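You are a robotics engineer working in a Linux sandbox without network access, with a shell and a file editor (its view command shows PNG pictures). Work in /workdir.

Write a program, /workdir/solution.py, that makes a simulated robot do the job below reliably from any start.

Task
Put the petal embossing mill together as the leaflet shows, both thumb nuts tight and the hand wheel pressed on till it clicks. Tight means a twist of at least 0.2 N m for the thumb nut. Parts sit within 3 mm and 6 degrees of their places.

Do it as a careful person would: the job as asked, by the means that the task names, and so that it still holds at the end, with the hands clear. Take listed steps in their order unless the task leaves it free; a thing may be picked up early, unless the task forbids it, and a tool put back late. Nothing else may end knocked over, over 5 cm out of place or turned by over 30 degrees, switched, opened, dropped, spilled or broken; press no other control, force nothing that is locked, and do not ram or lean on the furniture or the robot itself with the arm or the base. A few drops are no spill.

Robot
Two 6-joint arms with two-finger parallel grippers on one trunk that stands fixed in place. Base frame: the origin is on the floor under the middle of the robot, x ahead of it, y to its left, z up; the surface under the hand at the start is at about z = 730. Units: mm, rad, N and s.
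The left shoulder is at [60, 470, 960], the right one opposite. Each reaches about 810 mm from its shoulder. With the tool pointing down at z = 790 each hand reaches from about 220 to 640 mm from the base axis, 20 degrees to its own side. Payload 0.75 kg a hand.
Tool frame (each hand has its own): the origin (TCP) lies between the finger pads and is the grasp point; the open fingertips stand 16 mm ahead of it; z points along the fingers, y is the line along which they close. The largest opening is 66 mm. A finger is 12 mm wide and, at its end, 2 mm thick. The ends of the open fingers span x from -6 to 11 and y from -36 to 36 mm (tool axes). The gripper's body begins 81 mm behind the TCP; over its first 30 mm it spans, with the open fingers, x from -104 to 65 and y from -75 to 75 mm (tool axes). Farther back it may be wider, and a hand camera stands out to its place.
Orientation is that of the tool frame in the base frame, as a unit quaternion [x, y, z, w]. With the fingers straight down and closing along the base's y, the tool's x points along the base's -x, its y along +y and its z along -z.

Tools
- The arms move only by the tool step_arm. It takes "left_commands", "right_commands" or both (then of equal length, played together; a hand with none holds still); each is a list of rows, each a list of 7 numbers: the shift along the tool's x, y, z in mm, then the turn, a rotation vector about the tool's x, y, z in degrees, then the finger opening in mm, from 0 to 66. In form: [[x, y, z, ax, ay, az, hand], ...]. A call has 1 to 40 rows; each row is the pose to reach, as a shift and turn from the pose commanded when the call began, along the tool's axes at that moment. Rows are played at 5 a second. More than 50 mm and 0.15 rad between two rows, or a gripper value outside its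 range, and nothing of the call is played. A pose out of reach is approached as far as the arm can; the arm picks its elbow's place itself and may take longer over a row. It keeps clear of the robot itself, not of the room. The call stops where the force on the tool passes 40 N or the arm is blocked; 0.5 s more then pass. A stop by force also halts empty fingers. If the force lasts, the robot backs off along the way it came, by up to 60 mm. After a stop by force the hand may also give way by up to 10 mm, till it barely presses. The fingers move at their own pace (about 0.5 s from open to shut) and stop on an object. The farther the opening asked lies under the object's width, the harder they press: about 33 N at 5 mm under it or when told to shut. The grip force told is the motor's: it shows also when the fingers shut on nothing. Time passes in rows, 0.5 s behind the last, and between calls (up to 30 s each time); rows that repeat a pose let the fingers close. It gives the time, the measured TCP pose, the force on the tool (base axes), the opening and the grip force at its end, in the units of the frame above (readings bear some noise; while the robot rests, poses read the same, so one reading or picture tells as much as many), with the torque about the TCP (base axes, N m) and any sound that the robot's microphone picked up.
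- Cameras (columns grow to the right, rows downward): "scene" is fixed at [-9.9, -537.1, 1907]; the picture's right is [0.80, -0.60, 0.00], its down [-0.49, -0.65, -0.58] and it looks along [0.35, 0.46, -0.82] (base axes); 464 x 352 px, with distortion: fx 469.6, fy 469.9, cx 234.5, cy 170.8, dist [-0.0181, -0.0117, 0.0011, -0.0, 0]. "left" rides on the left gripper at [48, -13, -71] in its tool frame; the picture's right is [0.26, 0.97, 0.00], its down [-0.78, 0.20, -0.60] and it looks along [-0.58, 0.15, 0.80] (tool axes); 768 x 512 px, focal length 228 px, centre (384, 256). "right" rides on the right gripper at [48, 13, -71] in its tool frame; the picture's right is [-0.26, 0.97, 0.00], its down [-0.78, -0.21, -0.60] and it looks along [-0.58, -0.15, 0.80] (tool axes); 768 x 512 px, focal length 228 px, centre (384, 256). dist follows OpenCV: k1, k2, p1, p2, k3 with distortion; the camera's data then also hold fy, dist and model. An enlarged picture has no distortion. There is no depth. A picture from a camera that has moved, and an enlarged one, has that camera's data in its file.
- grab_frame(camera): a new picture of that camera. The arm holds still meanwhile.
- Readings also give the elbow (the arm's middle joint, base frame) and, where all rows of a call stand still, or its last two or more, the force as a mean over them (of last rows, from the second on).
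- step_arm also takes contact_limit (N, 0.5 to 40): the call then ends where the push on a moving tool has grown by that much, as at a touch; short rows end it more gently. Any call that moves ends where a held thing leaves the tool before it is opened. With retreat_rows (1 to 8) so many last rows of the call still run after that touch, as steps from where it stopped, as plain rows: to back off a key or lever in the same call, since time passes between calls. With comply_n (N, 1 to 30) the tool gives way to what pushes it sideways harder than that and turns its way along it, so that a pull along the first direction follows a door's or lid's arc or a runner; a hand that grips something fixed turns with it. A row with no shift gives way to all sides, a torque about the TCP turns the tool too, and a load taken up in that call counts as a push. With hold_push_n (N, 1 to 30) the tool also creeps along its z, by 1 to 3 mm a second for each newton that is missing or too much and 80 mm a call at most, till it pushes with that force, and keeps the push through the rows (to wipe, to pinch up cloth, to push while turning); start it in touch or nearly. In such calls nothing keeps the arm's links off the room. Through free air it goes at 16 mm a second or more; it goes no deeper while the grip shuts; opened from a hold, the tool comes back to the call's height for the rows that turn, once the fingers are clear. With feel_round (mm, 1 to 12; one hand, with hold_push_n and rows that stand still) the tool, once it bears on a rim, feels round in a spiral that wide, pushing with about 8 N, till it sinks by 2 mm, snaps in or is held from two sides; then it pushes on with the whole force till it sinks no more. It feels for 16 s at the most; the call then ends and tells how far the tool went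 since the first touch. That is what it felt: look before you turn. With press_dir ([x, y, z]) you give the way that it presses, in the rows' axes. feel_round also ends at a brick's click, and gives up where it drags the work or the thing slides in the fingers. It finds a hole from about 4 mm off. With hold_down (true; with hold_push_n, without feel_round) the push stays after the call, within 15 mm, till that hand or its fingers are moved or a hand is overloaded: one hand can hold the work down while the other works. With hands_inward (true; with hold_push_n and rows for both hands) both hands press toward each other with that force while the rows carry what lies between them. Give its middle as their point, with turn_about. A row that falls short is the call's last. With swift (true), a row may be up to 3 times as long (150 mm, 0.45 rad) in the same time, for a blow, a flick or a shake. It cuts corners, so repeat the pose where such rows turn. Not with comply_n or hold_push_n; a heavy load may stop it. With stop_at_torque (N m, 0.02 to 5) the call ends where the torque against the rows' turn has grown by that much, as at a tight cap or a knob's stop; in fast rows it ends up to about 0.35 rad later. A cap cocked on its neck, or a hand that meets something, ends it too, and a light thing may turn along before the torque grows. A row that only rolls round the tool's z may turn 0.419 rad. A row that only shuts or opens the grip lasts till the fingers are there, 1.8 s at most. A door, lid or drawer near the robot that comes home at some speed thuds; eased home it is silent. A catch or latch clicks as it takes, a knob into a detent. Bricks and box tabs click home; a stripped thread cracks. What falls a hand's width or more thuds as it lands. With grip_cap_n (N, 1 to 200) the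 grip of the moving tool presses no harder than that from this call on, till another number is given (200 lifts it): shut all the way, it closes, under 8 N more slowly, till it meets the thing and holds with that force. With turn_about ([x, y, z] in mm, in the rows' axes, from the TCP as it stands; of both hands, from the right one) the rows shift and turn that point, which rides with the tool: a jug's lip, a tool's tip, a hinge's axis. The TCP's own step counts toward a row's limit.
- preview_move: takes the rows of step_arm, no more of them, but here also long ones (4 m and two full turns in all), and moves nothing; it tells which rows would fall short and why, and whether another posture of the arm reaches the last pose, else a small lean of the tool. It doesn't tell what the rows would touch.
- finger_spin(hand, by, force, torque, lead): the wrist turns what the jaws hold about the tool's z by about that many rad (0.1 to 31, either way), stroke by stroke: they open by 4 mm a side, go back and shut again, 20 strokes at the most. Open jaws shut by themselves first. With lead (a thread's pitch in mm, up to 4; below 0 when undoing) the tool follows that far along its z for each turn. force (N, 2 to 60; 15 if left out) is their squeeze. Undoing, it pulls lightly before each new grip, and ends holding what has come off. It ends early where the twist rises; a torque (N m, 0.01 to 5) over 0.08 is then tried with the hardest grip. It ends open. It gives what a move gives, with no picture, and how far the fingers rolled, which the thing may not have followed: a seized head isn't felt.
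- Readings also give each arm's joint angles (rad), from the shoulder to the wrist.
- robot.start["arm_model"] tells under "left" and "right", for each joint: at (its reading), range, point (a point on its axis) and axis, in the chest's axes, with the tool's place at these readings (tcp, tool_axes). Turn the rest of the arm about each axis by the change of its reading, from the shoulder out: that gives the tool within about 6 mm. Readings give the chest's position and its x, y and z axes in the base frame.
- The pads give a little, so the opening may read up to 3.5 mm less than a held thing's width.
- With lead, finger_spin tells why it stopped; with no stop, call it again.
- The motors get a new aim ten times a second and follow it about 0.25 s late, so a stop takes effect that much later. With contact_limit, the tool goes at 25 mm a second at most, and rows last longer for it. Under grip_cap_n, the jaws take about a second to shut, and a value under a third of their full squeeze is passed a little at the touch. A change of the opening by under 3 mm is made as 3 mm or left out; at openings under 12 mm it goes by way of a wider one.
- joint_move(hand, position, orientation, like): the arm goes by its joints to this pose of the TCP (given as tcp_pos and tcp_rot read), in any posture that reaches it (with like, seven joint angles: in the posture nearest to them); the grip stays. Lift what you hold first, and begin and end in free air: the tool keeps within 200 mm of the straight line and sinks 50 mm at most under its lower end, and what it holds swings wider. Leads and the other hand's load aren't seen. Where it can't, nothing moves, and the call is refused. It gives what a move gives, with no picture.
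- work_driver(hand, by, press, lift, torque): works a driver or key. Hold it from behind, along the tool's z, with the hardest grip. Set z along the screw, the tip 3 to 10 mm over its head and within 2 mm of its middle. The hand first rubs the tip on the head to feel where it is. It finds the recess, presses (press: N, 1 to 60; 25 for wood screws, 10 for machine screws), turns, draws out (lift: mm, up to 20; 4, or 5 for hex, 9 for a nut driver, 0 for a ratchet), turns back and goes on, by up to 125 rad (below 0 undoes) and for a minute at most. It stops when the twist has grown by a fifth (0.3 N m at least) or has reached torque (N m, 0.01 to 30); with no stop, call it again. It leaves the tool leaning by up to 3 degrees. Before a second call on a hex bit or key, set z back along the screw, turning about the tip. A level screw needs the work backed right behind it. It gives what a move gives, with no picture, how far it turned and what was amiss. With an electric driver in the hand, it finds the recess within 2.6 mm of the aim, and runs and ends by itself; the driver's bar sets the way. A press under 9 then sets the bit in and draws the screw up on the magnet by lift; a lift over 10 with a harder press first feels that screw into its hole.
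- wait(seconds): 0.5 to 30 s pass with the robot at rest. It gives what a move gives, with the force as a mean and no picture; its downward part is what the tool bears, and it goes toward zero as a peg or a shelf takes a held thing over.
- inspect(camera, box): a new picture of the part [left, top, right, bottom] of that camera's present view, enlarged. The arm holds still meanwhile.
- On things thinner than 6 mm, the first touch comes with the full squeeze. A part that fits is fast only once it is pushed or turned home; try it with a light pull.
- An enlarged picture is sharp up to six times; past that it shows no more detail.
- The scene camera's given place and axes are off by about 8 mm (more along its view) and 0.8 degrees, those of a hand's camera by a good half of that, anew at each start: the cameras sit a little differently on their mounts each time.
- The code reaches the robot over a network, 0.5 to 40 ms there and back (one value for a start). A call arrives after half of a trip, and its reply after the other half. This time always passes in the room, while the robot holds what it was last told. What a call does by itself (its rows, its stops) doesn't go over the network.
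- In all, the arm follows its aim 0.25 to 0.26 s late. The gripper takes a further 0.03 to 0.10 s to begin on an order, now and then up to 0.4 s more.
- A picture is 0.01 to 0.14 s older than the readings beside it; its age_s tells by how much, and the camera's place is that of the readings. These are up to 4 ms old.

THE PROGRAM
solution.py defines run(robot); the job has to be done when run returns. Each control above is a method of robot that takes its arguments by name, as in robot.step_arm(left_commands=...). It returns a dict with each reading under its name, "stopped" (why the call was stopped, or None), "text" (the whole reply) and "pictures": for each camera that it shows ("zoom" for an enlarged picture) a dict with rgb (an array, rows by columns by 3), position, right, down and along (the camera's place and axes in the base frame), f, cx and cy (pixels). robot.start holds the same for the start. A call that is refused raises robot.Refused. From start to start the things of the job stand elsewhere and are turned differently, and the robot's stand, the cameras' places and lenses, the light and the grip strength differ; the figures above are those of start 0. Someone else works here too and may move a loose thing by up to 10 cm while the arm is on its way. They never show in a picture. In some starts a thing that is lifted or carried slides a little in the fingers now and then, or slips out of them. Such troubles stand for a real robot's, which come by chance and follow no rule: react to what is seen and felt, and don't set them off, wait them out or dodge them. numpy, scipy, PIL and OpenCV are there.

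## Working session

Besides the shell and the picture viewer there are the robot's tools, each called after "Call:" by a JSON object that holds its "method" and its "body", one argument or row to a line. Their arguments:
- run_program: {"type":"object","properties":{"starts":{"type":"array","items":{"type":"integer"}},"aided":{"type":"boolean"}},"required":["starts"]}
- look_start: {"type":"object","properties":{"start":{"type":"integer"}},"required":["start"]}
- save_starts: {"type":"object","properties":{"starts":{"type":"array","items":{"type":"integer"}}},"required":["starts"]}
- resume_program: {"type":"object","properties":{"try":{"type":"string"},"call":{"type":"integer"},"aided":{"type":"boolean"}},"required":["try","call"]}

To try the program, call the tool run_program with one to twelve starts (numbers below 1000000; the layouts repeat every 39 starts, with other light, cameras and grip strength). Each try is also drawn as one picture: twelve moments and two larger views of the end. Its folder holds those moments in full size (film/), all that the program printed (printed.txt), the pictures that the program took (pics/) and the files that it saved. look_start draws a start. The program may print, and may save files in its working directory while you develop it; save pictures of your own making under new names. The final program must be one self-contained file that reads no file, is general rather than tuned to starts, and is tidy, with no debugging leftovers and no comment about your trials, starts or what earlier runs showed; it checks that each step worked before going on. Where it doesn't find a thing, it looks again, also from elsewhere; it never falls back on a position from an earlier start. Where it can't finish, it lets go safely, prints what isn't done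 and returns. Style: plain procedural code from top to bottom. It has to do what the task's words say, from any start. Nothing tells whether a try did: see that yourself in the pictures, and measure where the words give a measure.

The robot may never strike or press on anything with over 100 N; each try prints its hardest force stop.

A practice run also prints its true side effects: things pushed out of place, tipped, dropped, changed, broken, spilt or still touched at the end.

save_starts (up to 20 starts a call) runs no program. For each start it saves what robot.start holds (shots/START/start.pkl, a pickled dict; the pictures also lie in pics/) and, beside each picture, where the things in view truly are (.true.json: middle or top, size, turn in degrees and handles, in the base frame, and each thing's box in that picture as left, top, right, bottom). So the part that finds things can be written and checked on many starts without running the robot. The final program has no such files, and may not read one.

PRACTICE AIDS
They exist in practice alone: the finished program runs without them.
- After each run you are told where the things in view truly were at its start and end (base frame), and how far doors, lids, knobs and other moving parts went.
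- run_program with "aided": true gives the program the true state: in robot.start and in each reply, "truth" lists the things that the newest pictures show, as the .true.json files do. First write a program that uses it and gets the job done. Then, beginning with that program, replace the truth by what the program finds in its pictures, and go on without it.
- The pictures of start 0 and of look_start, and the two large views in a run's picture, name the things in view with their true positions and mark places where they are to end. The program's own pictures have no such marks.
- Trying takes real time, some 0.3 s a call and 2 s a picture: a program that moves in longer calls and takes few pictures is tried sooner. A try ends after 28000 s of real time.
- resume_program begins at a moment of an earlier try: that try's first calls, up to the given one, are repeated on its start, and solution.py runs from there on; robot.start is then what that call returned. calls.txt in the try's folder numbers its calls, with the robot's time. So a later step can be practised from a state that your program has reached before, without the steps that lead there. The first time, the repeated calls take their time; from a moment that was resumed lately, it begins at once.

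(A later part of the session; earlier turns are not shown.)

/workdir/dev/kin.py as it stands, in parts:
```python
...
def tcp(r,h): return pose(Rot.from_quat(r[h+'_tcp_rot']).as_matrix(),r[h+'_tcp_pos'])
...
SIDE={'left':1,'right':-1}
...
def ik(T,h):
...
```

Call:
{"method": "run_program", "body": {
  "starts": [8,5]
}}

```text
start 8: the program ran to its end; ended at 70 s after 81 calls; force stops 0; side effects: none; picture: runs/005_start8/film.png
truly, at the start (base frame, mm): rubber roller middle [290.0, 311.0, 763.0], turned 138.0 degrees; brass vein roller middle [290.0, -260.0, 763.0], turned -180.0 degrees; bearing block middle [541.0, 289.0, 755.0], turned 149.0 degrees; pressure block middle [330.0, 137.0, 747.0], turned -84.0 degrees; bearing block middle [509.0, -287.0, 755.0], turned -52.0 degrees; pressure block middle [241.0, -120.0, 747.0], turned 28.0 degrees; bridge plate middle [470.0, 300.0, 753.0], turned -90.0 degrees; feed table middle [487.0, -94.0, 761.0], turned -171.0 degrees; thumb nut middle [296.0, 44.0, 746.0], turned 155.0 degrees; thumb nut middle [513.0, 81.0, 746.0], turned 58.0 degrees; hand wheel middle [450.0, -306.0, 773.0], turned 90.0 degrees; mill frame middle [396.0, 30.0, 806.0], turned -90.0 degrees; purple craft board middle [380.0, 30.0, 751.0], turned -90.0 degrees; embossing mill leaflet middle [711.0, 29.0, 863.0], turned -85.0 degrees
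truly, at the end (base frame, mm): rubber roller middle [290.0, 311.0, 763.0], turned 138.0 degrees; brass vein roller middle [290.0, -260.0, 763.0], turned -180.0 degrees; bearing block middle [541.0, 289.0, 755.0], turned 149.0 degrees; pressure block middle [330.0, 137.0, 747.0], turned -84.0 degrees; bearing block middle [509.0, -287.0, 755.0], turned -52.0 degrees; pressure block middle [241.0, -120.0, 747.0], turned 28.0 degrees; bridge plate middle [470.0, 300.0, 753.0], turned -90.0 degrees; feed table middle [487.0, -94.0, 761.0], turned -171.0 degrees; thumb nut middle [296.0, 44.0, 746.0], turned 155.0 degrees; thumb nut middle [513.0, 81.0, 746.0], turned 58.0 degrees; hand wheel middle [450.0, -306.0, 773.0], turned 90.0 degrees; embossing mill leaflet middle [711.0, 29.0, 863.0], turned -85.0 degrees; mill frame middle [396.0, 30.0, 806.0], turned -90.0 degrees; purple craft board middle [380.0, 30.0, 751.0], turned -90.0 degrees

start 5: the program ran to its end; ended at 69 s after 81 calls; force stops 0; side effects: none; picture: runs/005_start5/film.png
truly, at the start (base frame, mm): rubber roller middle [340.0, 310.0, 763.0], turned 136.0 degrees; brass vein roller middle [340.0, -260.0, 763.0], turned 176.0 degrees; bearing block middle [481.0, 141.0, 755.0], turned 158.0 degrees; pressure block middle [382.0, 178.0, 747.0], turned -36.0 degrees; bearing block middle [469.0, -352.0, 755.0], turned -41.0 degrees; pressure block middle [554.0, 29.0, 747.0], turned 45.0 degrees; bridge plate middle [520.0, 300.0, 753.0], turned -90.0 degrees; feed table middle [530.0, -123.0, 761.0], turned -107.0 degrees; thumb nut middle [529.0, 192.0, 746.0], turned 54.0 degrees; thumb nut middle [401.0, -338.0, 746.0], turned -80.0 degrees; hand wheel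 middle [500.0, -306.0, 773.0], turned 90.0 degrees; mill frame middle [446.0, 30.0, 806.0], turned -90.0 degrees; purple craft board middle [430.0, 30.0, 751.0], turned -90.0 degrees
truly, at the end (base frame, mm): rubber roller middle [340.0, 310.0, 763.0], turned 136.0 degrees; brass vein roller middle [340.0, -260.0, 763.0], turned 176.0 degrees; bearing block middle [481.0, 141.0, 755.0], turned 158.0 degrees; pressure block middle [382.0, 178.0, 747.0], turned -36.0 degrees; bearing block middle [469.0, -352.0, 755.0], turned -41.0 degrees; pressure block middle [554.0, 29.0, 747.0], turned 45.0 degrees; bridge plate middle [520.0, 300.0, 753.0], turned -90.0 degrees; feed table middle [530.0, -123.0, 761.0], turned -107.0 degrees; thumb nut middle [529.0, 192.0, 746.0], turned 54.0 degrees; thumb nut middle [401.0, -338.0, 746.0], turned -80.0 degrees; hand wheel middle [500.0, -306.0, 773.0], turned 90.0 degrees; mill frame middle [446.0, 30.0, 806.0], turned -90.0 degrees; purple craft board middle [430.0, 30.0, 751.0], turned -90.0 degrees; embossing mill leaflet middle [756.0, -17.0, 863.0], turned -79.0 degrees
```

```bash
cd /workdir; ls runs; python3 - <<'E'
import sys; sys.path.insert(0,'dev')
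from kin import *
import pickle,glob
np.set_printoptions(precision=2,suppress=True,linewidth=200,floatmode='fixed',sign=' ')
fs=sorted(glob.glob('runs/00[56]*/data.pkl'))
D=pickle.load(open(fs[0],'rb'))
for d in D[25:50]:
    h='left'; qc=ik(d['cmd'][h],h); q=ik(tcp(d['r'],h),h)
    print(str(d['tag']).ljust(6),np.degrees(qc-q),np.array(d['r'][h+'_ft_force']),np.array(d['r'][h+'_wrist_torque']))
for f in fs:
    D=pickle.load(open(f,'rb')); print(f)
    for h in SIDE:
      for b in (0,25,50):
        e=lambda k:np.degrees(ik(D[b+k]['cmd'][h],h)-ik(tcp(D[b+k]['r'],h),h))
        print(h,b,'minus',e(12),'plus',e(22),'big+',e(2))
E
```

```text
002_start0
003_start8
004_start8
005_start5
005_start8
go     [ 0.07 -0.43 -0.58 -0.04  0.12  0.30] [-11.90  11.70  -2.20] [-0.26 -0.19 -0.04]
-2     [-0.01 -2.38 -0.03 -0.30 -0.28 -0.09] [ 13.60 -12.70   0.50] [ 0.14  0.35  0.03]
0.0    [ 0.09 -0.47 -0.43  0.12  0.01  0.30] [-14.50  13.00  -3.60] [-0.17 -0.33 -0.02]
-0.15  [-0.07 -0.63 -0.25 -0.03 -0.15  0.03] [-0.90  0.20  2.90] [ 0.11  0.23  0.01]
-0.3   [-0.15 -0.78 -0.13 -0.18 -0.28 -0.05] [-11.10  10.90  -1.70] [-0.20 -0.09  0.06]
-0.45  [-0.14 -0.87 -0.20 -0.34  0.05 -0.04] [ 6.00 -6.30  2.80] [ 0.18  0.32  0.04]
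-0.6   [-0.06 -1.03 -0.06 -0.49 -0.07  0.03] [ 0.90 -1.40  0.70] [-0.03  0.03  0.03]
-0.8   [-0.15 -1.25 -0.04 -0.19 -0.21 -0.14] [ 7.60 -7.50  4.00] [ 0.16  0.36  0.01]
-1     [-0.09 -1.55  0.30 -0.30 -0.52 -0.08] [ 6.90 -7.50  3.50] [ 0.09  0.29  0.05]
-1.2   [-0.22 -1.64  0.11 -0.01 -0.26 -0.30] [ 9.20 -9.00  3.10] [ 0.19  0.33 -0.01]
-1.5   [-0.09 -1.96  0.36 -0.22 -0.55 -0.30] [ 4.80 -5.00 -0.10] [-0.06  0.12  0.04]
-1.8   [-0.07 -2.35  0.35 -0.02 -0.40  0.08] [ 13.40 -11.30   1.40] [ 0.16  0.35  0.01]
-2.1   [-0.14 -2.60  0.39 -0.16 -0.48 -0.26] [ 8.50 -8.40 -0.80] [-0.02  0.15  0.04]
-1.95  [ 0.01 -2.44  0.26 -0.01 -0.36 -0.11] [ 6.70 -4.30 -0.90] [-0.08  0.05 -0.01]
-1.8   [ 0.03 -2.22  0.07  0.14 -0.24  0.04] [ 7.30 -6.20 -1.70] [ 0.03  0.19 -0.01]
-1.6   [ 0.09 -1.99 -0.29  0.09  0.15  0.14] [ 2.30 -1.30 -2.50] [-0.16 -0.36 -0.04]
-1.4   [ 0.06 -1.82 -0.36  0.29  0.24  0.11] [ 3.60 -2.10 -2.50] [-0.14 -0.28 -0.06]
-1.2   [ 0.10 -1.62 -0.44  0.26 -0.10  0.19] [-1.30  2.80 -3.30] [-0.05 -0.16 -0.05]
-1     [ 0.06 -1.39 -0.69  0.21  0.18  0.20] [ 2.00 -1.40 -0.80] [ 0.20  0.04 -0.07]
-0.7   [ 0.10 -1.08 -0.70  0.26  0.08 -0.06] [-8.80  9.00 -3.80] [-0.19 -0.36 -0.07]
-0.4   [ 0.13 -0.91 -0.77  0.15  0.17  0.16] [-8.90  9.40 -4.60] [-0.18 -0.35 -0.06]
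0      [ 0.02 -0.39 -0.78  0.28  0.29  0.21] [-12.10  12.30  -3.70] [-0.18 -0.35 -0.06]
0.4    [ 0.06 -0.15 -0.78  0.36  0.27  0.30] [-11.90  11.40  -1.70] [-0.12 -0.32 -0.02]
wait   [ 0.03 -0.21 -0.67  0.36  0.23  0.27] [-9.30 10.00 -0.90] [-0.08 -0.23 -0.03]
sync   [ 0.02 -0.23 -0.65  0.36  0.23  0.26] [-6.90  7.00  0.90] [ 0.07 -0.04 -0.05]
runs/005_start5/data.pkl
left 0 minus [-0.04 -1.92  0.38 -0.36 -0.69  0.05] plus [-0.06  0.26 -0.89  0.37  0.36 -0.39] big+ [ 0.27  0.06 -0.72  0.33  0.22  0.18]
left 25 minus [-0.14 -2.60  0.39 -0.16 -0.48 -0.26] plus [ 0.06 -0.15 -0.78  0.36  0.27  0.30] big+ [ 0.09 -0.47 -0.43  0.12  0.01  0.30]
left 50 minus [-0.09 -2.66 -0.27 -0.45 -0.05  0.00] plus [-0.02 -0.30 -0.93  0.19  0.41 -0.29] big+ [ 0.11 -0.83 -1.20  0.25  0.56 -0.01]
right 0 minus [-0.09 -1.62  0.04 -0.19 -0.21 -0.22] plus [ 0.00 -0.05 -0.74  0.39  0.11 -0.10] big+ [ 0.19  0.05 -1.01  0.21  0.59  0.06]
right 25 minus [-0.33 -2.43  0.12 -0.01 -0.21 -0.47] plus [ 0.22 -0.14 -1.19  0.11  0.58  0.04] big+ [ 0.23 -0.38 -1.21  0.30  0.38  0.53]
right 50 minus [-0.15 -2.68  0.25 -0.40 -0.55  0.05] plus [ 0.25 -0.24 -0.90 -0.08  0.14  0.20] big+ [ 0.14 -0.70 -1.53  0.42  0.63 -0.24]
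runs/005_start8/data.pkl
left 0 minus [-0.07 -1.81  0.34 -0.27 -0.42 -0.16] plus [ 0.10 -0.08 -0.72  0.39  0.12 -0.01] big+ [-0.06  0.19 -1.06  0.25  0.33 -0.32]
left 25 minus [-0.21 -2.52  0.47 -0.23 -0.72 -0.08] plus [ 0.21 -0.15 -1.06  0.12  0.30  0.02] big+ [ 0.01 -0.47 -1.27  0.30  0.37  0.08]
left 50 minus [-0.19 -2.63  0.09 -0.17 -0.27 -0.22] plus [ 0.24 -0.39 -0.90  0.04  0.41  0.39] big+ [ 0.22 -0.54 -1.37  0.06  0.35 -0.07]
right 0 minus [ 0.01 -2.03  0.51 -0.09 -0.58 -0.18] plus [ 0.05  0.23 -0.91  0.30  0.32 -0.01] big+ [ 0.54  0.14 -0.81 -0.01 -0.00  0.77]
right 25 minus [-0.10 -2.60  0.32 -0.26 -0.17  0.02] plus [ 0.25 -0.06 -1.14  0.03  0.53  0.53] big+ [-0.04 -0.39 -0.80  0.21  0.06  0.15]
right 50 minus [-0.15 -2.75  0.14 -0.20 -0.13  0.02] plus [ 0.05 -0.17 -1.19  0.25  0.44 -0.29] big+ [ 0.26 -0.76 -0.89 -0.06  0.16  0.14]
```

```bash
cd /workdir; ls -la . dev; cat dev/kin.py
```

```text
.:
total 36
drwxr-xr-x  7 agent agent 4096 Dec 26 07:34 .
drwxr-xr-x 22 root  root  4096 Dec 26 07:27 ..
drwxr-xr-x  2 agent agent 4096 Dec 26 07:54 dev
drwxr-xr-x  2 agent agent 4096 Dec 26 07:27 pics
drwxr-xr-x  7 agent agent 4096 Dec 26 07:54 runs
drwxr-xr-x 22 agent agent 4096 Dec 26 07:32 shots
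-rw-r--r--  1 agent agent 3079 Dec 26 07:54 solution.py
drwxr-xr-x  3 agent agent 4096 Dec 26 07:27 start0

dev:
total 48
drwxr-xr-x 2 agent agent 4096 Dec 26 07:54 .
drwxr-xr-x 7 agent agent 4096 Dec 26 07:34 ..
-rw-r--r-- 1 agent agent 2615 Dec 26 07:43 ba0.py
-rw-r--r-- 1 agent agent 7725 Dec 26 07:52 dims.py
-rw-r--r-- 1 agent agent 3566 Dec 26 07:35 explore1.py
-rw-r--r-- 1 agent agent 2239 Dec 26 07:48 explore2.py
-rw-r--r-- 1 agent agent 1292 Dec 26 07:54 explore3.py
-rw-r--r-- 1 agent agent 6910 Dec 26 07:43 fit.py
-rw-r--r-- 1 agent agent 1787 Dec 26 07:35 kin.py
-rw-r--r-- 1 agent agent  598 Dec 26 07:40 mont.py
import numpy as np
from scipy.spatial.transform import Rotation as Rot
def unit(v):
    v=np.asarray(v,float); return v/np.linalg.norm(v)
def pose(R,p):
    T=np.eye(4); T[:3,:3]=R; T[:3,3]=p; return T
def rv(v): return Rot.from_rotvec(np.asarray(v,float)).as_matrix()
def inv(T): return pose(T[:3,:3].T,-T[:3,:3].T@T[:3,3])
def tcp(r,h): return pose(Rot.from_quat(r[h+'_tcp_rot']).as_matrix(),r[h+'_tcp_pos'])
def campose(p):
    R=np.array([p['right'],p['down'],p['along']],float).T
    u,_,vt=np.linalg.svd(R); return pose(u@vt,p['position'])
SIDE={'left':1,'right':-1}
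LO=np.array([-3.054,-1.815,0.035,-3.054,-1.832,-3.054]); HI=np.array([3.054,1.221,3.106,3.054,2.199,3.054])
def fk(q,h):
    s=SIDE[h]
    R=rv([0,0,-s*q[0]]); p=np.array([60,470*s,960.])
    R=R@rv([0,q[1]+0.1974,0]); p=p+R@[0,0,305.9]
    R=R@rv([0,q[2]-0.1974,0]); p=p+R@[0,0,300]
    R=R@rv([0,0,-s*q[3]])@rv([0,q[4],0])@rv([0,0,-s*q[5]]); p=p+R@[0,0,199.7]
    return pose(R,p)
def ik(T,h):
    s=SIDE[h]
    w=T[:3,3]-199.7*T[:3,2]-[60,470*s,960]
    d=np.linalg.norm(w); c=(d*d-305.9**2-300**2)/(2*305.9*300)
    if abs(c)>1: return None
    bend=np.arccos(c); az=np.arctan2(w[1],w[0])
    lean=np.arctan2(np.hypot(w[0],w[1]),w[2])-np.arctan2(300*np.sin(bend),305.9+300*c)
    M=(rv([0,0,az])@rv([0,lean+bend,0])).T@T[:3,:3]
    a,b,c=np.arctan2(M[1,2],M[0,2]),np.arccos(np.clip(M[2,2],-1,1)),np.arctan2(M[2,1],-M[2,0])
    q=np.array([-s*az,lean-0.1974,bend+0.1974,-s*a,b,-s*c])
    return q if (q>LO).all() and (q<HI).all() else None
MOUNT={'left':pose(rv(np.radians([-31.1,-23.93,72.47])),[48,-12.6,-70.8]),'right':pose(rv(np.radians([-25.68,-33.43,100.8])),[48.2,12.9,-70.4])}
def down(yaw,tilt=0,roll=0):
    return rv([0,0,np.radians(yaw)])@rv([0,np.pi-np.radians(tilt),0])@rv([0,0,np.radians(roll)])
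```

```bash
cd /workdir; cat dev/fit.py; cat dev/dims.py
```

```text
import numpy as np, cv2
from scipy.spatial import ConvexHull
from kin import *
def move(T,p): return np.asarray(p,float)@T[:3,:3].T+T[:3,3]
def box(x0,x1,y0,y1,z0,z1):
    return np.array([[x,y,z] for x in (x0,x1) for y in (y0,y1) for z in (z0,z1)],float)
def ring(r,z,n=32,x=0,y=0):
    a=np.arange(n)*2*np.pi/n
    return np.c_[x+r*np.cos(a),y+r*np.sin(a),np.full(n,float(z))]
def lathe(prof,n=32,x=0,y=0): return np.vstack([ring(r,z,n,x,y) for r,z in prof])
def rounded(x0,x1,y0,y1,z0,z1,r):
    a=np.radians(np.arange(0,91,15))
    o=np.array([[np.cos(u)*np.cos(v),np.sin(u)*np.cos(v),np.sin(v)] for u in a[::6] for v in a]+[[np.cos(u),np.sin(u),0] for u in a])
    c=np.array([x0+x1,y0+y1,z0+z1])/2; h=np.array([x1-x0,y1-y0,z1-z0])/2-r
    return np.vstack([c+s*(h+r*o) for s in box(-1,1,-1,1,-1,1)])
def depth(model,p):
    return np.maximum.reduceat(p@model['planes'][:,:3].T+model['planes'][:,3],model['first'],axis=1).min(1)
def shape(pieces,marks=(),step=1.5,soft=20):
    planes,first,rows=[],[],[]
    for k,P in enumerate(pieces):
        H=ConvexHull(P); first.append(len(planes)); planes+=list(np.unique(H.equations.round(5),axis=0))
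        for i,nb in enumerate(H.neighbors):
            for c,j in enumerate(nb):
                n1,n2=H.equations[i,:3],H.equations[j,:3]
                if j<i or n1@n2>0.9999: continue
                a,b=P[np.delete(H.simplices[i],c)]; L=np.linalg.norm(b-a)
                if L<0.3: continue
                n=max(1,int(round(L/step)))
                rows+=[np.r_[a+(b-a)*(m+.5)/n,(b-a)/L,n1,n2,n1@n2>np.cos(np.radians(soft)),L/n,k] for m in range(n)]
    M=dict(planes=np.array(planes),first=np.array(first),pieces=pieces); E=np.array(rows)
    if len(pieces)>1:
        u=E[:,6:9]; v=np.cross(E[:,3:6],u)
        inside=sum(depth(M,E[:,:3]+0.12*(np.cos(a)*u+np.sin(a)*v))<0 for a in (np.arange(24)+.5)*np.pi/12)
        E=E[(inside<23)&((inside!=12)|(E[:,12]>0))]
    for P,n in marks:
        Q=np.roll(P,1,0); L=np.linalg.norm(P-Q,axis=1)
        E=np.vstack([E,np.c_[(P+Q)/2,(P-Q)/L[:,None],np.tile(np.r_[n,n,0],(len(P),1)),L,np.full(len(P),-1)]])
    M.update(at=E[:,:3],tan=E[:,3:6],n1=E[:,6:9],n2=E[:,9:12],soft=E[:,12]>0,len=E[:,13],piece=E[:,14].astype(int))
    return M
def blocked(model,eye,p,grow=-0.05):
    n,d=model['planes'][:,:3],model['planes'][:,3]-grow
    a=p@n.T+d; b=n@eye+d
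    with np.errstate(divide='ignore',invalid='ignore'): t=a/(a-b)
    lo=np.maximum.reduceat(np.where(a>0,np.where(b>0,2,t),0),model['first'],axis=1)
    hi=np.minimum.reduceat(np.where((b>0)&(a<=0),t,1),model['first'],axis=1)
    return (lo<hi).any(1)
def view(p):
    im=cv2.GaussianBlur(np.sqrt(p['rgb'].astype(np.float32)+8)*16,(0,0),0.8)
    return dict(im=im,f=p['f'],c=np.array([p['cx'],p['cy']])-0.5,rgb=p['rgb'],C=campose(p))
def project(V,x): return V['f']*x[:,:2]/np.maximum(x[:,2:],1)+V['c']
def seen(V,model,T,others=()):
    eye=inv(T)[:3,3]; to=eye-model['at']
    a,b=(to*model['n1']).sum(1),(to*model['n2']).sum(1)
    x=move(T,model['at']); uv=project(V,x); h,w=V['im'].shape[:2]
    i=np.flatnonzero(np.where(model['soft'],a*b<0,np.maximum(a,b)>0)&(x[:,2]>15)&(uv>3).all(1)&(uv<[w-4,h-4]).all(1))
    i=i[~blocked(model,eye,model['at'][i])]
    for m,U,grow in others:
        W=inv(U); i=i[~blocked(m,W[:3,3],move(W,x[i]),grow)]
    return i
def lines(V,model,T,i):
    x=move(T,model['at'][i]); uv=project(V,x)
    t=project(V,x+0.1*model['tan'][i]@T[:3,:3].T)-uv; L=np.linalg.norm(t,axis=1)+1e-9
    t/=L[:,None]
    return x,uv,np.c_[-t[:,1],t[:,0]],L*10*model['len'][i]
def profiles(V,uv,n,reach):
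    s=np.arange(-reach-1,reach+2,dtype=np.float32)
    P=0
    for k in (-1.5,0,1.5):
        g=(uv+k*np.c_[n[:,1],-n[:,0]])[:,None]+s[None,:,None]*n[:,None]
        P=P+cv2.remap(V['im'],g.astype(np.float32),None,cv2.INTER_LINEAR,borderMode=cv2.BORDER_REPLICATE)/3
    G=np.linalg.norm(P[:,2:]-P[:,:-2],axis=2)/2
    l,m,r=G[:,:-2],G[:,1:-1],G[:,2:]
    peak=(m>=l)&(m>r)
    where=s[2:-2]+np.where(peak,0.5*(l-r)/np.minimum(l-2*m+r,-1e-6),0)
    return where,peak*m**2/(m**2+16)*np.clip(m-1,0,1)
def jac(V,x,n,c):
    g=V['f']/x[:,2:]*np.c_[n,-(n*x[:,:2]).sum(1)/x[:,2]]
    return np.c_[g,np.cross(x-c,g)]
def bump(T,d,c):
    R=rv(d[3:]); return pose(R,c-R@c+d[:3])@T
def refine(V,model,T,others=(),sigmas=(8,5,3,2,1.2),sp=(10,0.1)):
    T0=T.copy()
    for sg in sigmas:
        i=seen(V,model,T,others)
        if len(i)<6: return T,0
        x,uv,n,L=lines(V,model,T,i); c=x.mean(0)
        s,e=profiles(V,uv,n,int(3*sg+2)); J=jac(V,x,n,c); d=np.zeros(6)
        D=T@inv(T0); off=np.r_[move(D,c)-c,Rot.from_matrix(D[:3,:3]).as_rotvec()]
        P=np.diag(np.repeat([1/sp[0]**2,1/sp[1]**2],3))
        for _ in range(6):
            r=s-(J@d)[:,None]; w=e*np.exp(-r*r/(2*sg*sg)); W=w.sum(1)
            t=(w*s).sum(1)/(W+1e-9); k=np.minimum(L,8)/8*W/(W+0.15)/sg**2*0.3
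            d=np.linalg.solve(J.T@(k[:,None]*J)+P,J.T@(k*t)-P@off)
        T=bump(T,d,c)
    return T,float((w.max(1)*L).sum()/L.sum())
def draw(V,model,T,others=(),im=None,col=(0,255,255)):
    if im is None: im=(255*(V['rgb'][:,:,::-1]/255.)**0.75).astype(np.uint8).copy()
    i=seen(V,model,T,others); x,uv,n,L=lines(V,model,T,i)
    for p in uv: cv2.circle(im,tuple(np.round(p*16).astype(int)),10,col,-1,cv2.LINE_AA,4)
    return im
def edge_maps(V,scale):
    if ('maps',scale) not in V:
        im=cv2.resize(V['im'],None,fx=1/scale,fy=1/scale,interpolation=cv2.INTER_AREA)
        gx,gy=cv2.Sobel(im,-1,1,0)/8,cv2.Sobel(im,-1,0,1)/8
        xx,yy,xy=(gx*gx).sum(2),(gy*gy).sum(2),(gx*gy).sum(2)
        m=xx+yy; a=np.arctan2(2*xy,xx-yy); s=m/(m+25)
        V['maps',scale]=np.array([np.pad(cv2.GaussianBlur(s*np.maximum(np.cos(a-k*np.pi/6),0)**2,(0,0),0.9),1) for k in range(12)],np.float32)
    return V['maps',scale]
def sweep(V,model,T,reach,others=(),turns=(0,),zooms=(1,),keep=3,scale=None):
    i=seen(V,model,T,others)
    if len(i)<6: return []
    x,uv,n,L=lines(V,model,T,i); c=x.mean(0)
    scale=scale or int(np.clip(round(reach*V['f']/c[2]/22),1,8))
    E=edge_maps(V,scale); R=int(reach*V['f']/c[2]/scale)+1
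    j=np.unique(np.searchsorted(np.cumsum(L),np.linspace(0,L.sum(),250,endpoint=False)))
    s=np.arange(-R,R+1); out=[]
    for a in turns:
        for z in zooms:
            U=bump(T,np.r_[c*(z-1),unit(c)*np.radians(a)],c)
            _,uv,n,L=lines(V,model,U,i[j]); k=np.round(np.arctan2(n[:,1],n[:,0])*12/np.pi).astype(int)%12
            p=np.round((uv+.5)/scale+.5).astype(int)
            S=E[k[:,None,None],np.clip(p[:,1,None,None]+s[:,None],0,E.shape[1]-1),np.clip(p[:,0,None,None]+s,0,E.shape[2]-1)].mean(0)
            for v,u in np.argwhere((S==cv2.dilate(S,np.ones((5,5))))&(S>0.8*S.max()))[:20]:
                aim=unit(c/c[2]+[s[u]*scale/V['f'],s[v]*scale/V['f'],0])
                out.append((float(S[v,u]),bump(U,np.r_[(aim*np.linalg.norm(c)-c)*z,0,0,0],c)))
    return sorted(out,key=lambda o:-o[0])[:keep]
import sys; sys.path.insert(0,'dev')
from fit import *; from mont import *
from scipy.spatial import cKDTree
def fitdims(fn,p,free,Vs,Ts,iters=(4,3,2,1.5,1.2,1.0),others=None,quiet=False):
    p=dict(p); Ts=list(Ts); p0=dict(p)
    for sg in iters:
        M=fn(p); dP=[]
        for k in free:
            q=dict(p); q[k]+=0.05; N=fn(q)
            ft=lambda m:np.c_[m['at'],3*(m['n1']+m['n2'])]
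            dist,j=cKDTree(ft(N)).query(ft(M)); d=N['at'][j]-M['at']; d-=(d*M['tan']).sum(1)[:,None]*M['tan']
            d[np.linalg.norm(d,axis=1)>0.16]=0
            dP.append(d/0.05)
        dP=np.array(dP); nf=len(free); Js=[];S=[];Es=[];Ls=[];cs=[]
        for v,(V,T) in enumerate(zip(Vs,Ts)):
            i=seen(V,M,T,others[v] if others else ()); x,uv,n,L=lines(V,M,T,i); c=x.mean(0); cs.append(c)
            s,e=profiles(V,uv,n,int(3*sg+2)); j=jac(V,x,n,c); J=np.zeros((len(i),nf+6*len(Vs)))
            J[:,nf+6*v:nf+6*v+6]=j; J[:,:nf]=np.einsum('kij,ij->ik',dP[:,i],j[:,:3]@T[:3,:3])
            Js.append(J);S.append(s);Es.append(e);Ls.append(L)
        J,s,e,L=map(np.concatenate,(Js,S,Es,Ls)); d=np.zeros(J.shape[1])
        P=np.diag(np.r_[np.full(nf,1.),np.tile([.01]*3+[100]*3,len(Vs))])
        for _ in range(8):
            r=s-(J@d)[:,None]; w=e*np.exp(-r*r/(2*sg*sg)); W=w.sum(1)
            t=(w*s).sum(1)/(W+1e-9); k=np.minimum(L,8)/8*W/(W+0.15)/sg**2*0.3
            H=J.T@(k[:,None]*J)+P; d=np.linalg.solve(H,J.T@(k*t))
        for a,kk in enumerate(free): p[kk]+=d[a]
        Ts=[bump(T,d[nf+6*v:nf+6*v+6],cs[v]) for v,T in enumerate(Ts)]
    sd=np.sqrt(np.diag(np.linalg.inv(H)))
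    if not quiet: print(' '.join(f'{k}={p[k]:.2f}({sd[a]:.2f})' for a,k in enumerate(free)),'score',round(float((w.max(1)*L).sum()/L.sum()),2))
    return p,Ts
def prism(poly,axis,a,b):
    poly=np.array(poly,float)
    return np.vstack([np.insert(poly,axis,v,axis=1) for v in (a,b)])
def frame(p):
    g=type('o',(),p)
    P=[rounded(g.bx0,g.bx1,-76,76,0,g.zb,g.br)]
    for s in (1,-1):
        y0,y1=s*g.yi,s*g.yo
        P.append(box(-g.w,g.w,y0,y1,g.zb,g.z1))
        for u in (1,-1):
            P.append(prism([[u*g.w,g.z1],[u*g.s1,g.z1],[u*g.s1,g.z2-g.c1z],[u*(g.s1+g.c1x),g.z2],[u*g.w,g.z2]],1,y0,y1))
            P.append(np.vstack([box(u*g.s2,u*g.w,y0,y1,g.z2,g.zt-g.cz),box(u*(g.s2+g.cx),u*g.w,y0+s*g.cy,y1-s*g.cy,g.zt,g.zt)]))
        P.append(lathe([(g.rs,g.zt),(g.rs,g.zs-0.8),(g.rs-0.8,g.zs)],24,s*g.xs,s*(g.yi+g.yo)/2))
    c=(g.kx0+g.kx1)/2; a=(g.kx1-g.kx0)/2
    for u in (1,-1):
        P.append(prism([[c+u*a,g.zb],[c+u*a,g.kz],[c+u*(a-g.kr),g.kz],[c+u*(a-g.kt),g.kz-g.kd],[c+u*(a-g.kt),g.zb]],1,-g.ky,g.ky))
        a2=g.ky
        P.append(prism([[u*a2,g.zb],[u*a2,g.kz],[u*(a2-g.kr),g.kz],[u*(a2-g.kt),g.kz-g.kd],[u*(a2-g.kt),g.zb]],0,g.kx0,g.kx1))
    return shape(P)
PF=dict(bx0=-78,bx1=50,zb=14,br=3,yi=57,yo=69,w=28.3,z1=51.6,s1=5.5,z2=63.6,c1z=3,c1x=2,s2=10.2,zt=115.6,cz=3,cx=2,cy=1.5,rs=3,zs=135,xs=19.3,kx0=-65.3,kx1=-48.4,ky=14.6,kt=4,kr=1.5,kd=3,kz=58.6)
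def big(V,M,T,b,k=3,others=()):
    W2=dict(V); W2['rgb']=cv2.resize(V['rgb'][b[1]:b[3],b[0]:b[2]],None,fx=k,fy=k,interpolation=cv2.INTER_CUBIC); W2['im']=W2['rgb']; W2['f']=V['f']*k; W2['c']=(V['c']-b[:2]+.5)*k-.5
    return draw(W2,M,T,others)
def tcperr(V,T,W,h):
    Tt=W@inv(T)@inv(MOUNT[h]); Tr=V['C']@inv(MOUNT[h]); E=inv(Tr)@Tt
    return 'base',(Tt[:3,3]-Tr[:3,3]).round(1),'tool',E[:3,3].round(1),Rot.from_matrix(E[:3,:3]).as_rotvec(degrees=True).round(1)
def ns(p): return type('o',(),p)
def flanges(g):
    return [prism([[s*g.hy,0],[s*g.hy,g.h],[s*g.gy,g.h],[s*g.gy,g.fz],[s*(g.gy+g.fy),0]],0,u*g.cx,u*g.hx) for s in (1,-1) for u in (1,-1)]
def bearing(p):
    g=ns(p)
    P=flanges(g)+[box(-g.cx,g.cx,-g.hy,g.hy,0,g.nz)]
    P+=[prism([[u*g.cx,g.nz],[u*g.nx,g.nz],[u*g.nx,g.h-g.ncz],[u*(g.nx+g.ncx),g.h],[u*g.cx,g.h]],1,-g.hy,g.hy) for u in (1,-1)]
    return shape(P,step=1)
PB=dict(hx=14,hy=9.5,h=33,cx=9.7,gy=6.4,fz=2.5,fy=1.5,nz=20,nx=5.3,ncz=2,ncx=1.5)
def press(p):
    g=ns(p); return shape(flanges(g)+[box(-g.cx,g.cx,-g.hy,g.hy,0,g.h)],step=1)
PP=dict(hx=14,hy=9.5,h=16,cx=9.7,gy=6.4,fz=2.5,fy=1.5)
def nut(p):
    g=ns(p); return shape([lathe([(g.r-g.c,g.z0),(g.r,g.z0+g.c),(g.r,g.h-g.c),(g.r-g.c,g.h)],32),lathe([(g.r0,0),(g.r0,g.z0)],32)],[(ring(g.rh,g.h,24),[0,0,1])],step=1)
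PN=dict(r=13.3,c=0.7,z0=4,h=15,r0=7,rh=3.4)
def feed(p):
    g=ns(p); return shape([box(-g.hx,g.hx,-g.hy,g.hy,g.z0,g.z1),box(g.t0,g.t1,-g.ty,g.ty,0,g.z0)]+[box(-g.hx,g.hx,s*g.ry,s*g.hy,g.z1,g.h) for s in (1,-1)])
PE=dict(hx=25,hy=29,z0=31,z1=36,h=44,ry=26,t0=-4,t1=4,ty=10)
def along_y(P): return [q[:,[0,2,1]] for q in P]
def wheel(p):
    g=ns(p); return shape(along_y([lathe([(g.r-g.c,-g.l),(g.r,-g.l+g.c),(g.r,-g.lh-g.c),(g.r-g.c,-g.lh)],48),lathe([(g.rh,-g.lh),(g.rh,-g.ch),(g.rh-g.ch,0)],32)]),[(ring(g.rb,0,24)[:,[0,2,1]],[0,1,0])])
PW=dict(r=27.3,c=2,l=32,lh=17,rh=11,ch=0.8,rb=7)
def roller(p):
    g=ns(p); P=[lathe([(g.r-g.c,-g.l),(g.r,-g.l+g.c),(g.r,g.l-g.c),(g.r-g.c,g.l)],36)]
    for s in (1,-1):
        e=g.le if s>0 else g.le2
        P+=[lathe([(g.rc,s*g.l),(g.rc,s*(g.lc-.5)),(g.rc-.5,s*g.lc)],24),lathe([(g.rs,s*g.lc),(g.rs,s*(e-g.ce)),(g.rs-g.ce,s*e)],24)]
    if 'k0' in p: P.append(lathe([(g.rk,-g.k0),(g.rk,-g.k1)],24))
    return shape(along_y(P),step=2)
PR=dict(r=16.5,c=1,l=35,rc=8,lc=55,rs=5,le=73,le2=92,ce=1,rk=7,k0=74,k1=77)
PS=dict(r=16.3,c=0.3,l=35,rc=8,lc=52,rs=5,le=73,le2=73,ce=1)
def bridge(p):
    g=ns(p); return shape([box(-g.hx,g.hx,-g.hy,g.hy,0,g.h)],[(ring(g.rh,g.h,24,s*g.x,s*g.y),[0,0,1]) for s in (1,-1)],step=2)
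PG=dict(hx=28,hy=76,h=8,rh=3.7,x=19,y=62)

def fitdims2(fn,p,free,Vs,args,grp,Ts,iters=(4,3,2,1.5,1.2,1.0),keep=None):
    p=dict(p); Ts=list(Ts); nf=len(free)
    for sg in iters:
        Js=[];S=[];Es=[];Ls=[]; cs=[T[:3,3] for T in Ts]; cache={}
        for V,a,v in zip(Vs,args,grp):
            if a not in cache:
                M=fn(p,a); dP=[]
                for k in free:
                    q=dict(p); q[k]+=0.05; N=fn(q,a)
                    ft=lambda m:np.c_[m['at'],3*(m['n1']+m['n2'])]
                    dist,j=cKDTree(ft(N)).query(ft(M)); d=N['at'][j]-M['at']; d-=(d*M['tan']).sum(1)[:,None]*M['tan']
                    d[np.linalg.norm(d,axis=1)>0.16]=0
                    dP.append(d/0.05)
                cache[a]=M,np.array(dP)
            M,dP=cache[a]; T=Ts[v]
            i=seen(V,M,T); i=i[keep(M)[i]]; x,uv,n,L=lines(V,M,T,i)
            s,e=profiles(V,uv,n,int(3*sg+2)); j=jac(V,x,n,cs[v]); J=np.zeros((len(i),nf+6*len(Ts)))
            J[:,nf+6*v:nf+6*v+6]=j; J[:,:nf]=np.einsum('kij,ij->ik',dP[:,i],j[:,:3]@T[:3,:3])
            Js.append(J);S.append(s);Es.append(e);Ls.append(L)
        J,s,e,L=map(np.concatenate,(Js,S,Es,Ls)); d=np.zeros(J.shape[1])
        P=np.diag(np.r_[np.full(nf,.3),np.tile([.01]*3+[1000]*3,len(Ts))])
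        for _ in range(8):
            r=s-(J@d)[:,None]; w=e*np.exp(-r*r/(2*sg*sg)); W=w.sum(1)
            t=(w*s).sum(1)/(W+1e-9); k=np.minimum(L,8)/8*W/(W+0.15)/sg**2*0.3
            H=J.T@(k[:,None]*J)+P; d=np.linalg.solve(H,J.T@(k*t))
        for a,kk in enumerate(free): p[kk]+=d[a]
        Ts=[bump(T,d[nf+6*v:nf+6*v+6],cs[v]) for v,T in enumerate(Ts)]
    sd=np.sqrt(np.diag(np.linalg.inv(H)))
    print(' '.join(f'{k}={p[k]:.2f}({sd[a]:.2f})' for a,k in enumerate(free)),'score',round(float((w.max(1)*L).sum()/L.sum()),2))
    return p,Ts
def fingers(p,o):
    g=ns(p); P=[]
    for s in (1,-1):
        y=o/2+g.dy; b=y+g.sl
        P.append(np.array([[g.tm,y,g.zm],[g.tp,y,g.zp],[g.kx,b,-40],[g.mx,b,-40],[g.tm,y+g.t0,g.zm],[g.tp,y+g.t0,g.zp],[g.kx,b+g.t1,-40],[g.mx,b+g.t1,-40]])*[1,s,1])
    return shape(P,step=1.2)
PH=dict(dy=0.1,sl=4.5,tm=-5.1,tp=5.1,zm=16,zp=16,kx=21,mx=-15,t0=1.5,t1=14)
```

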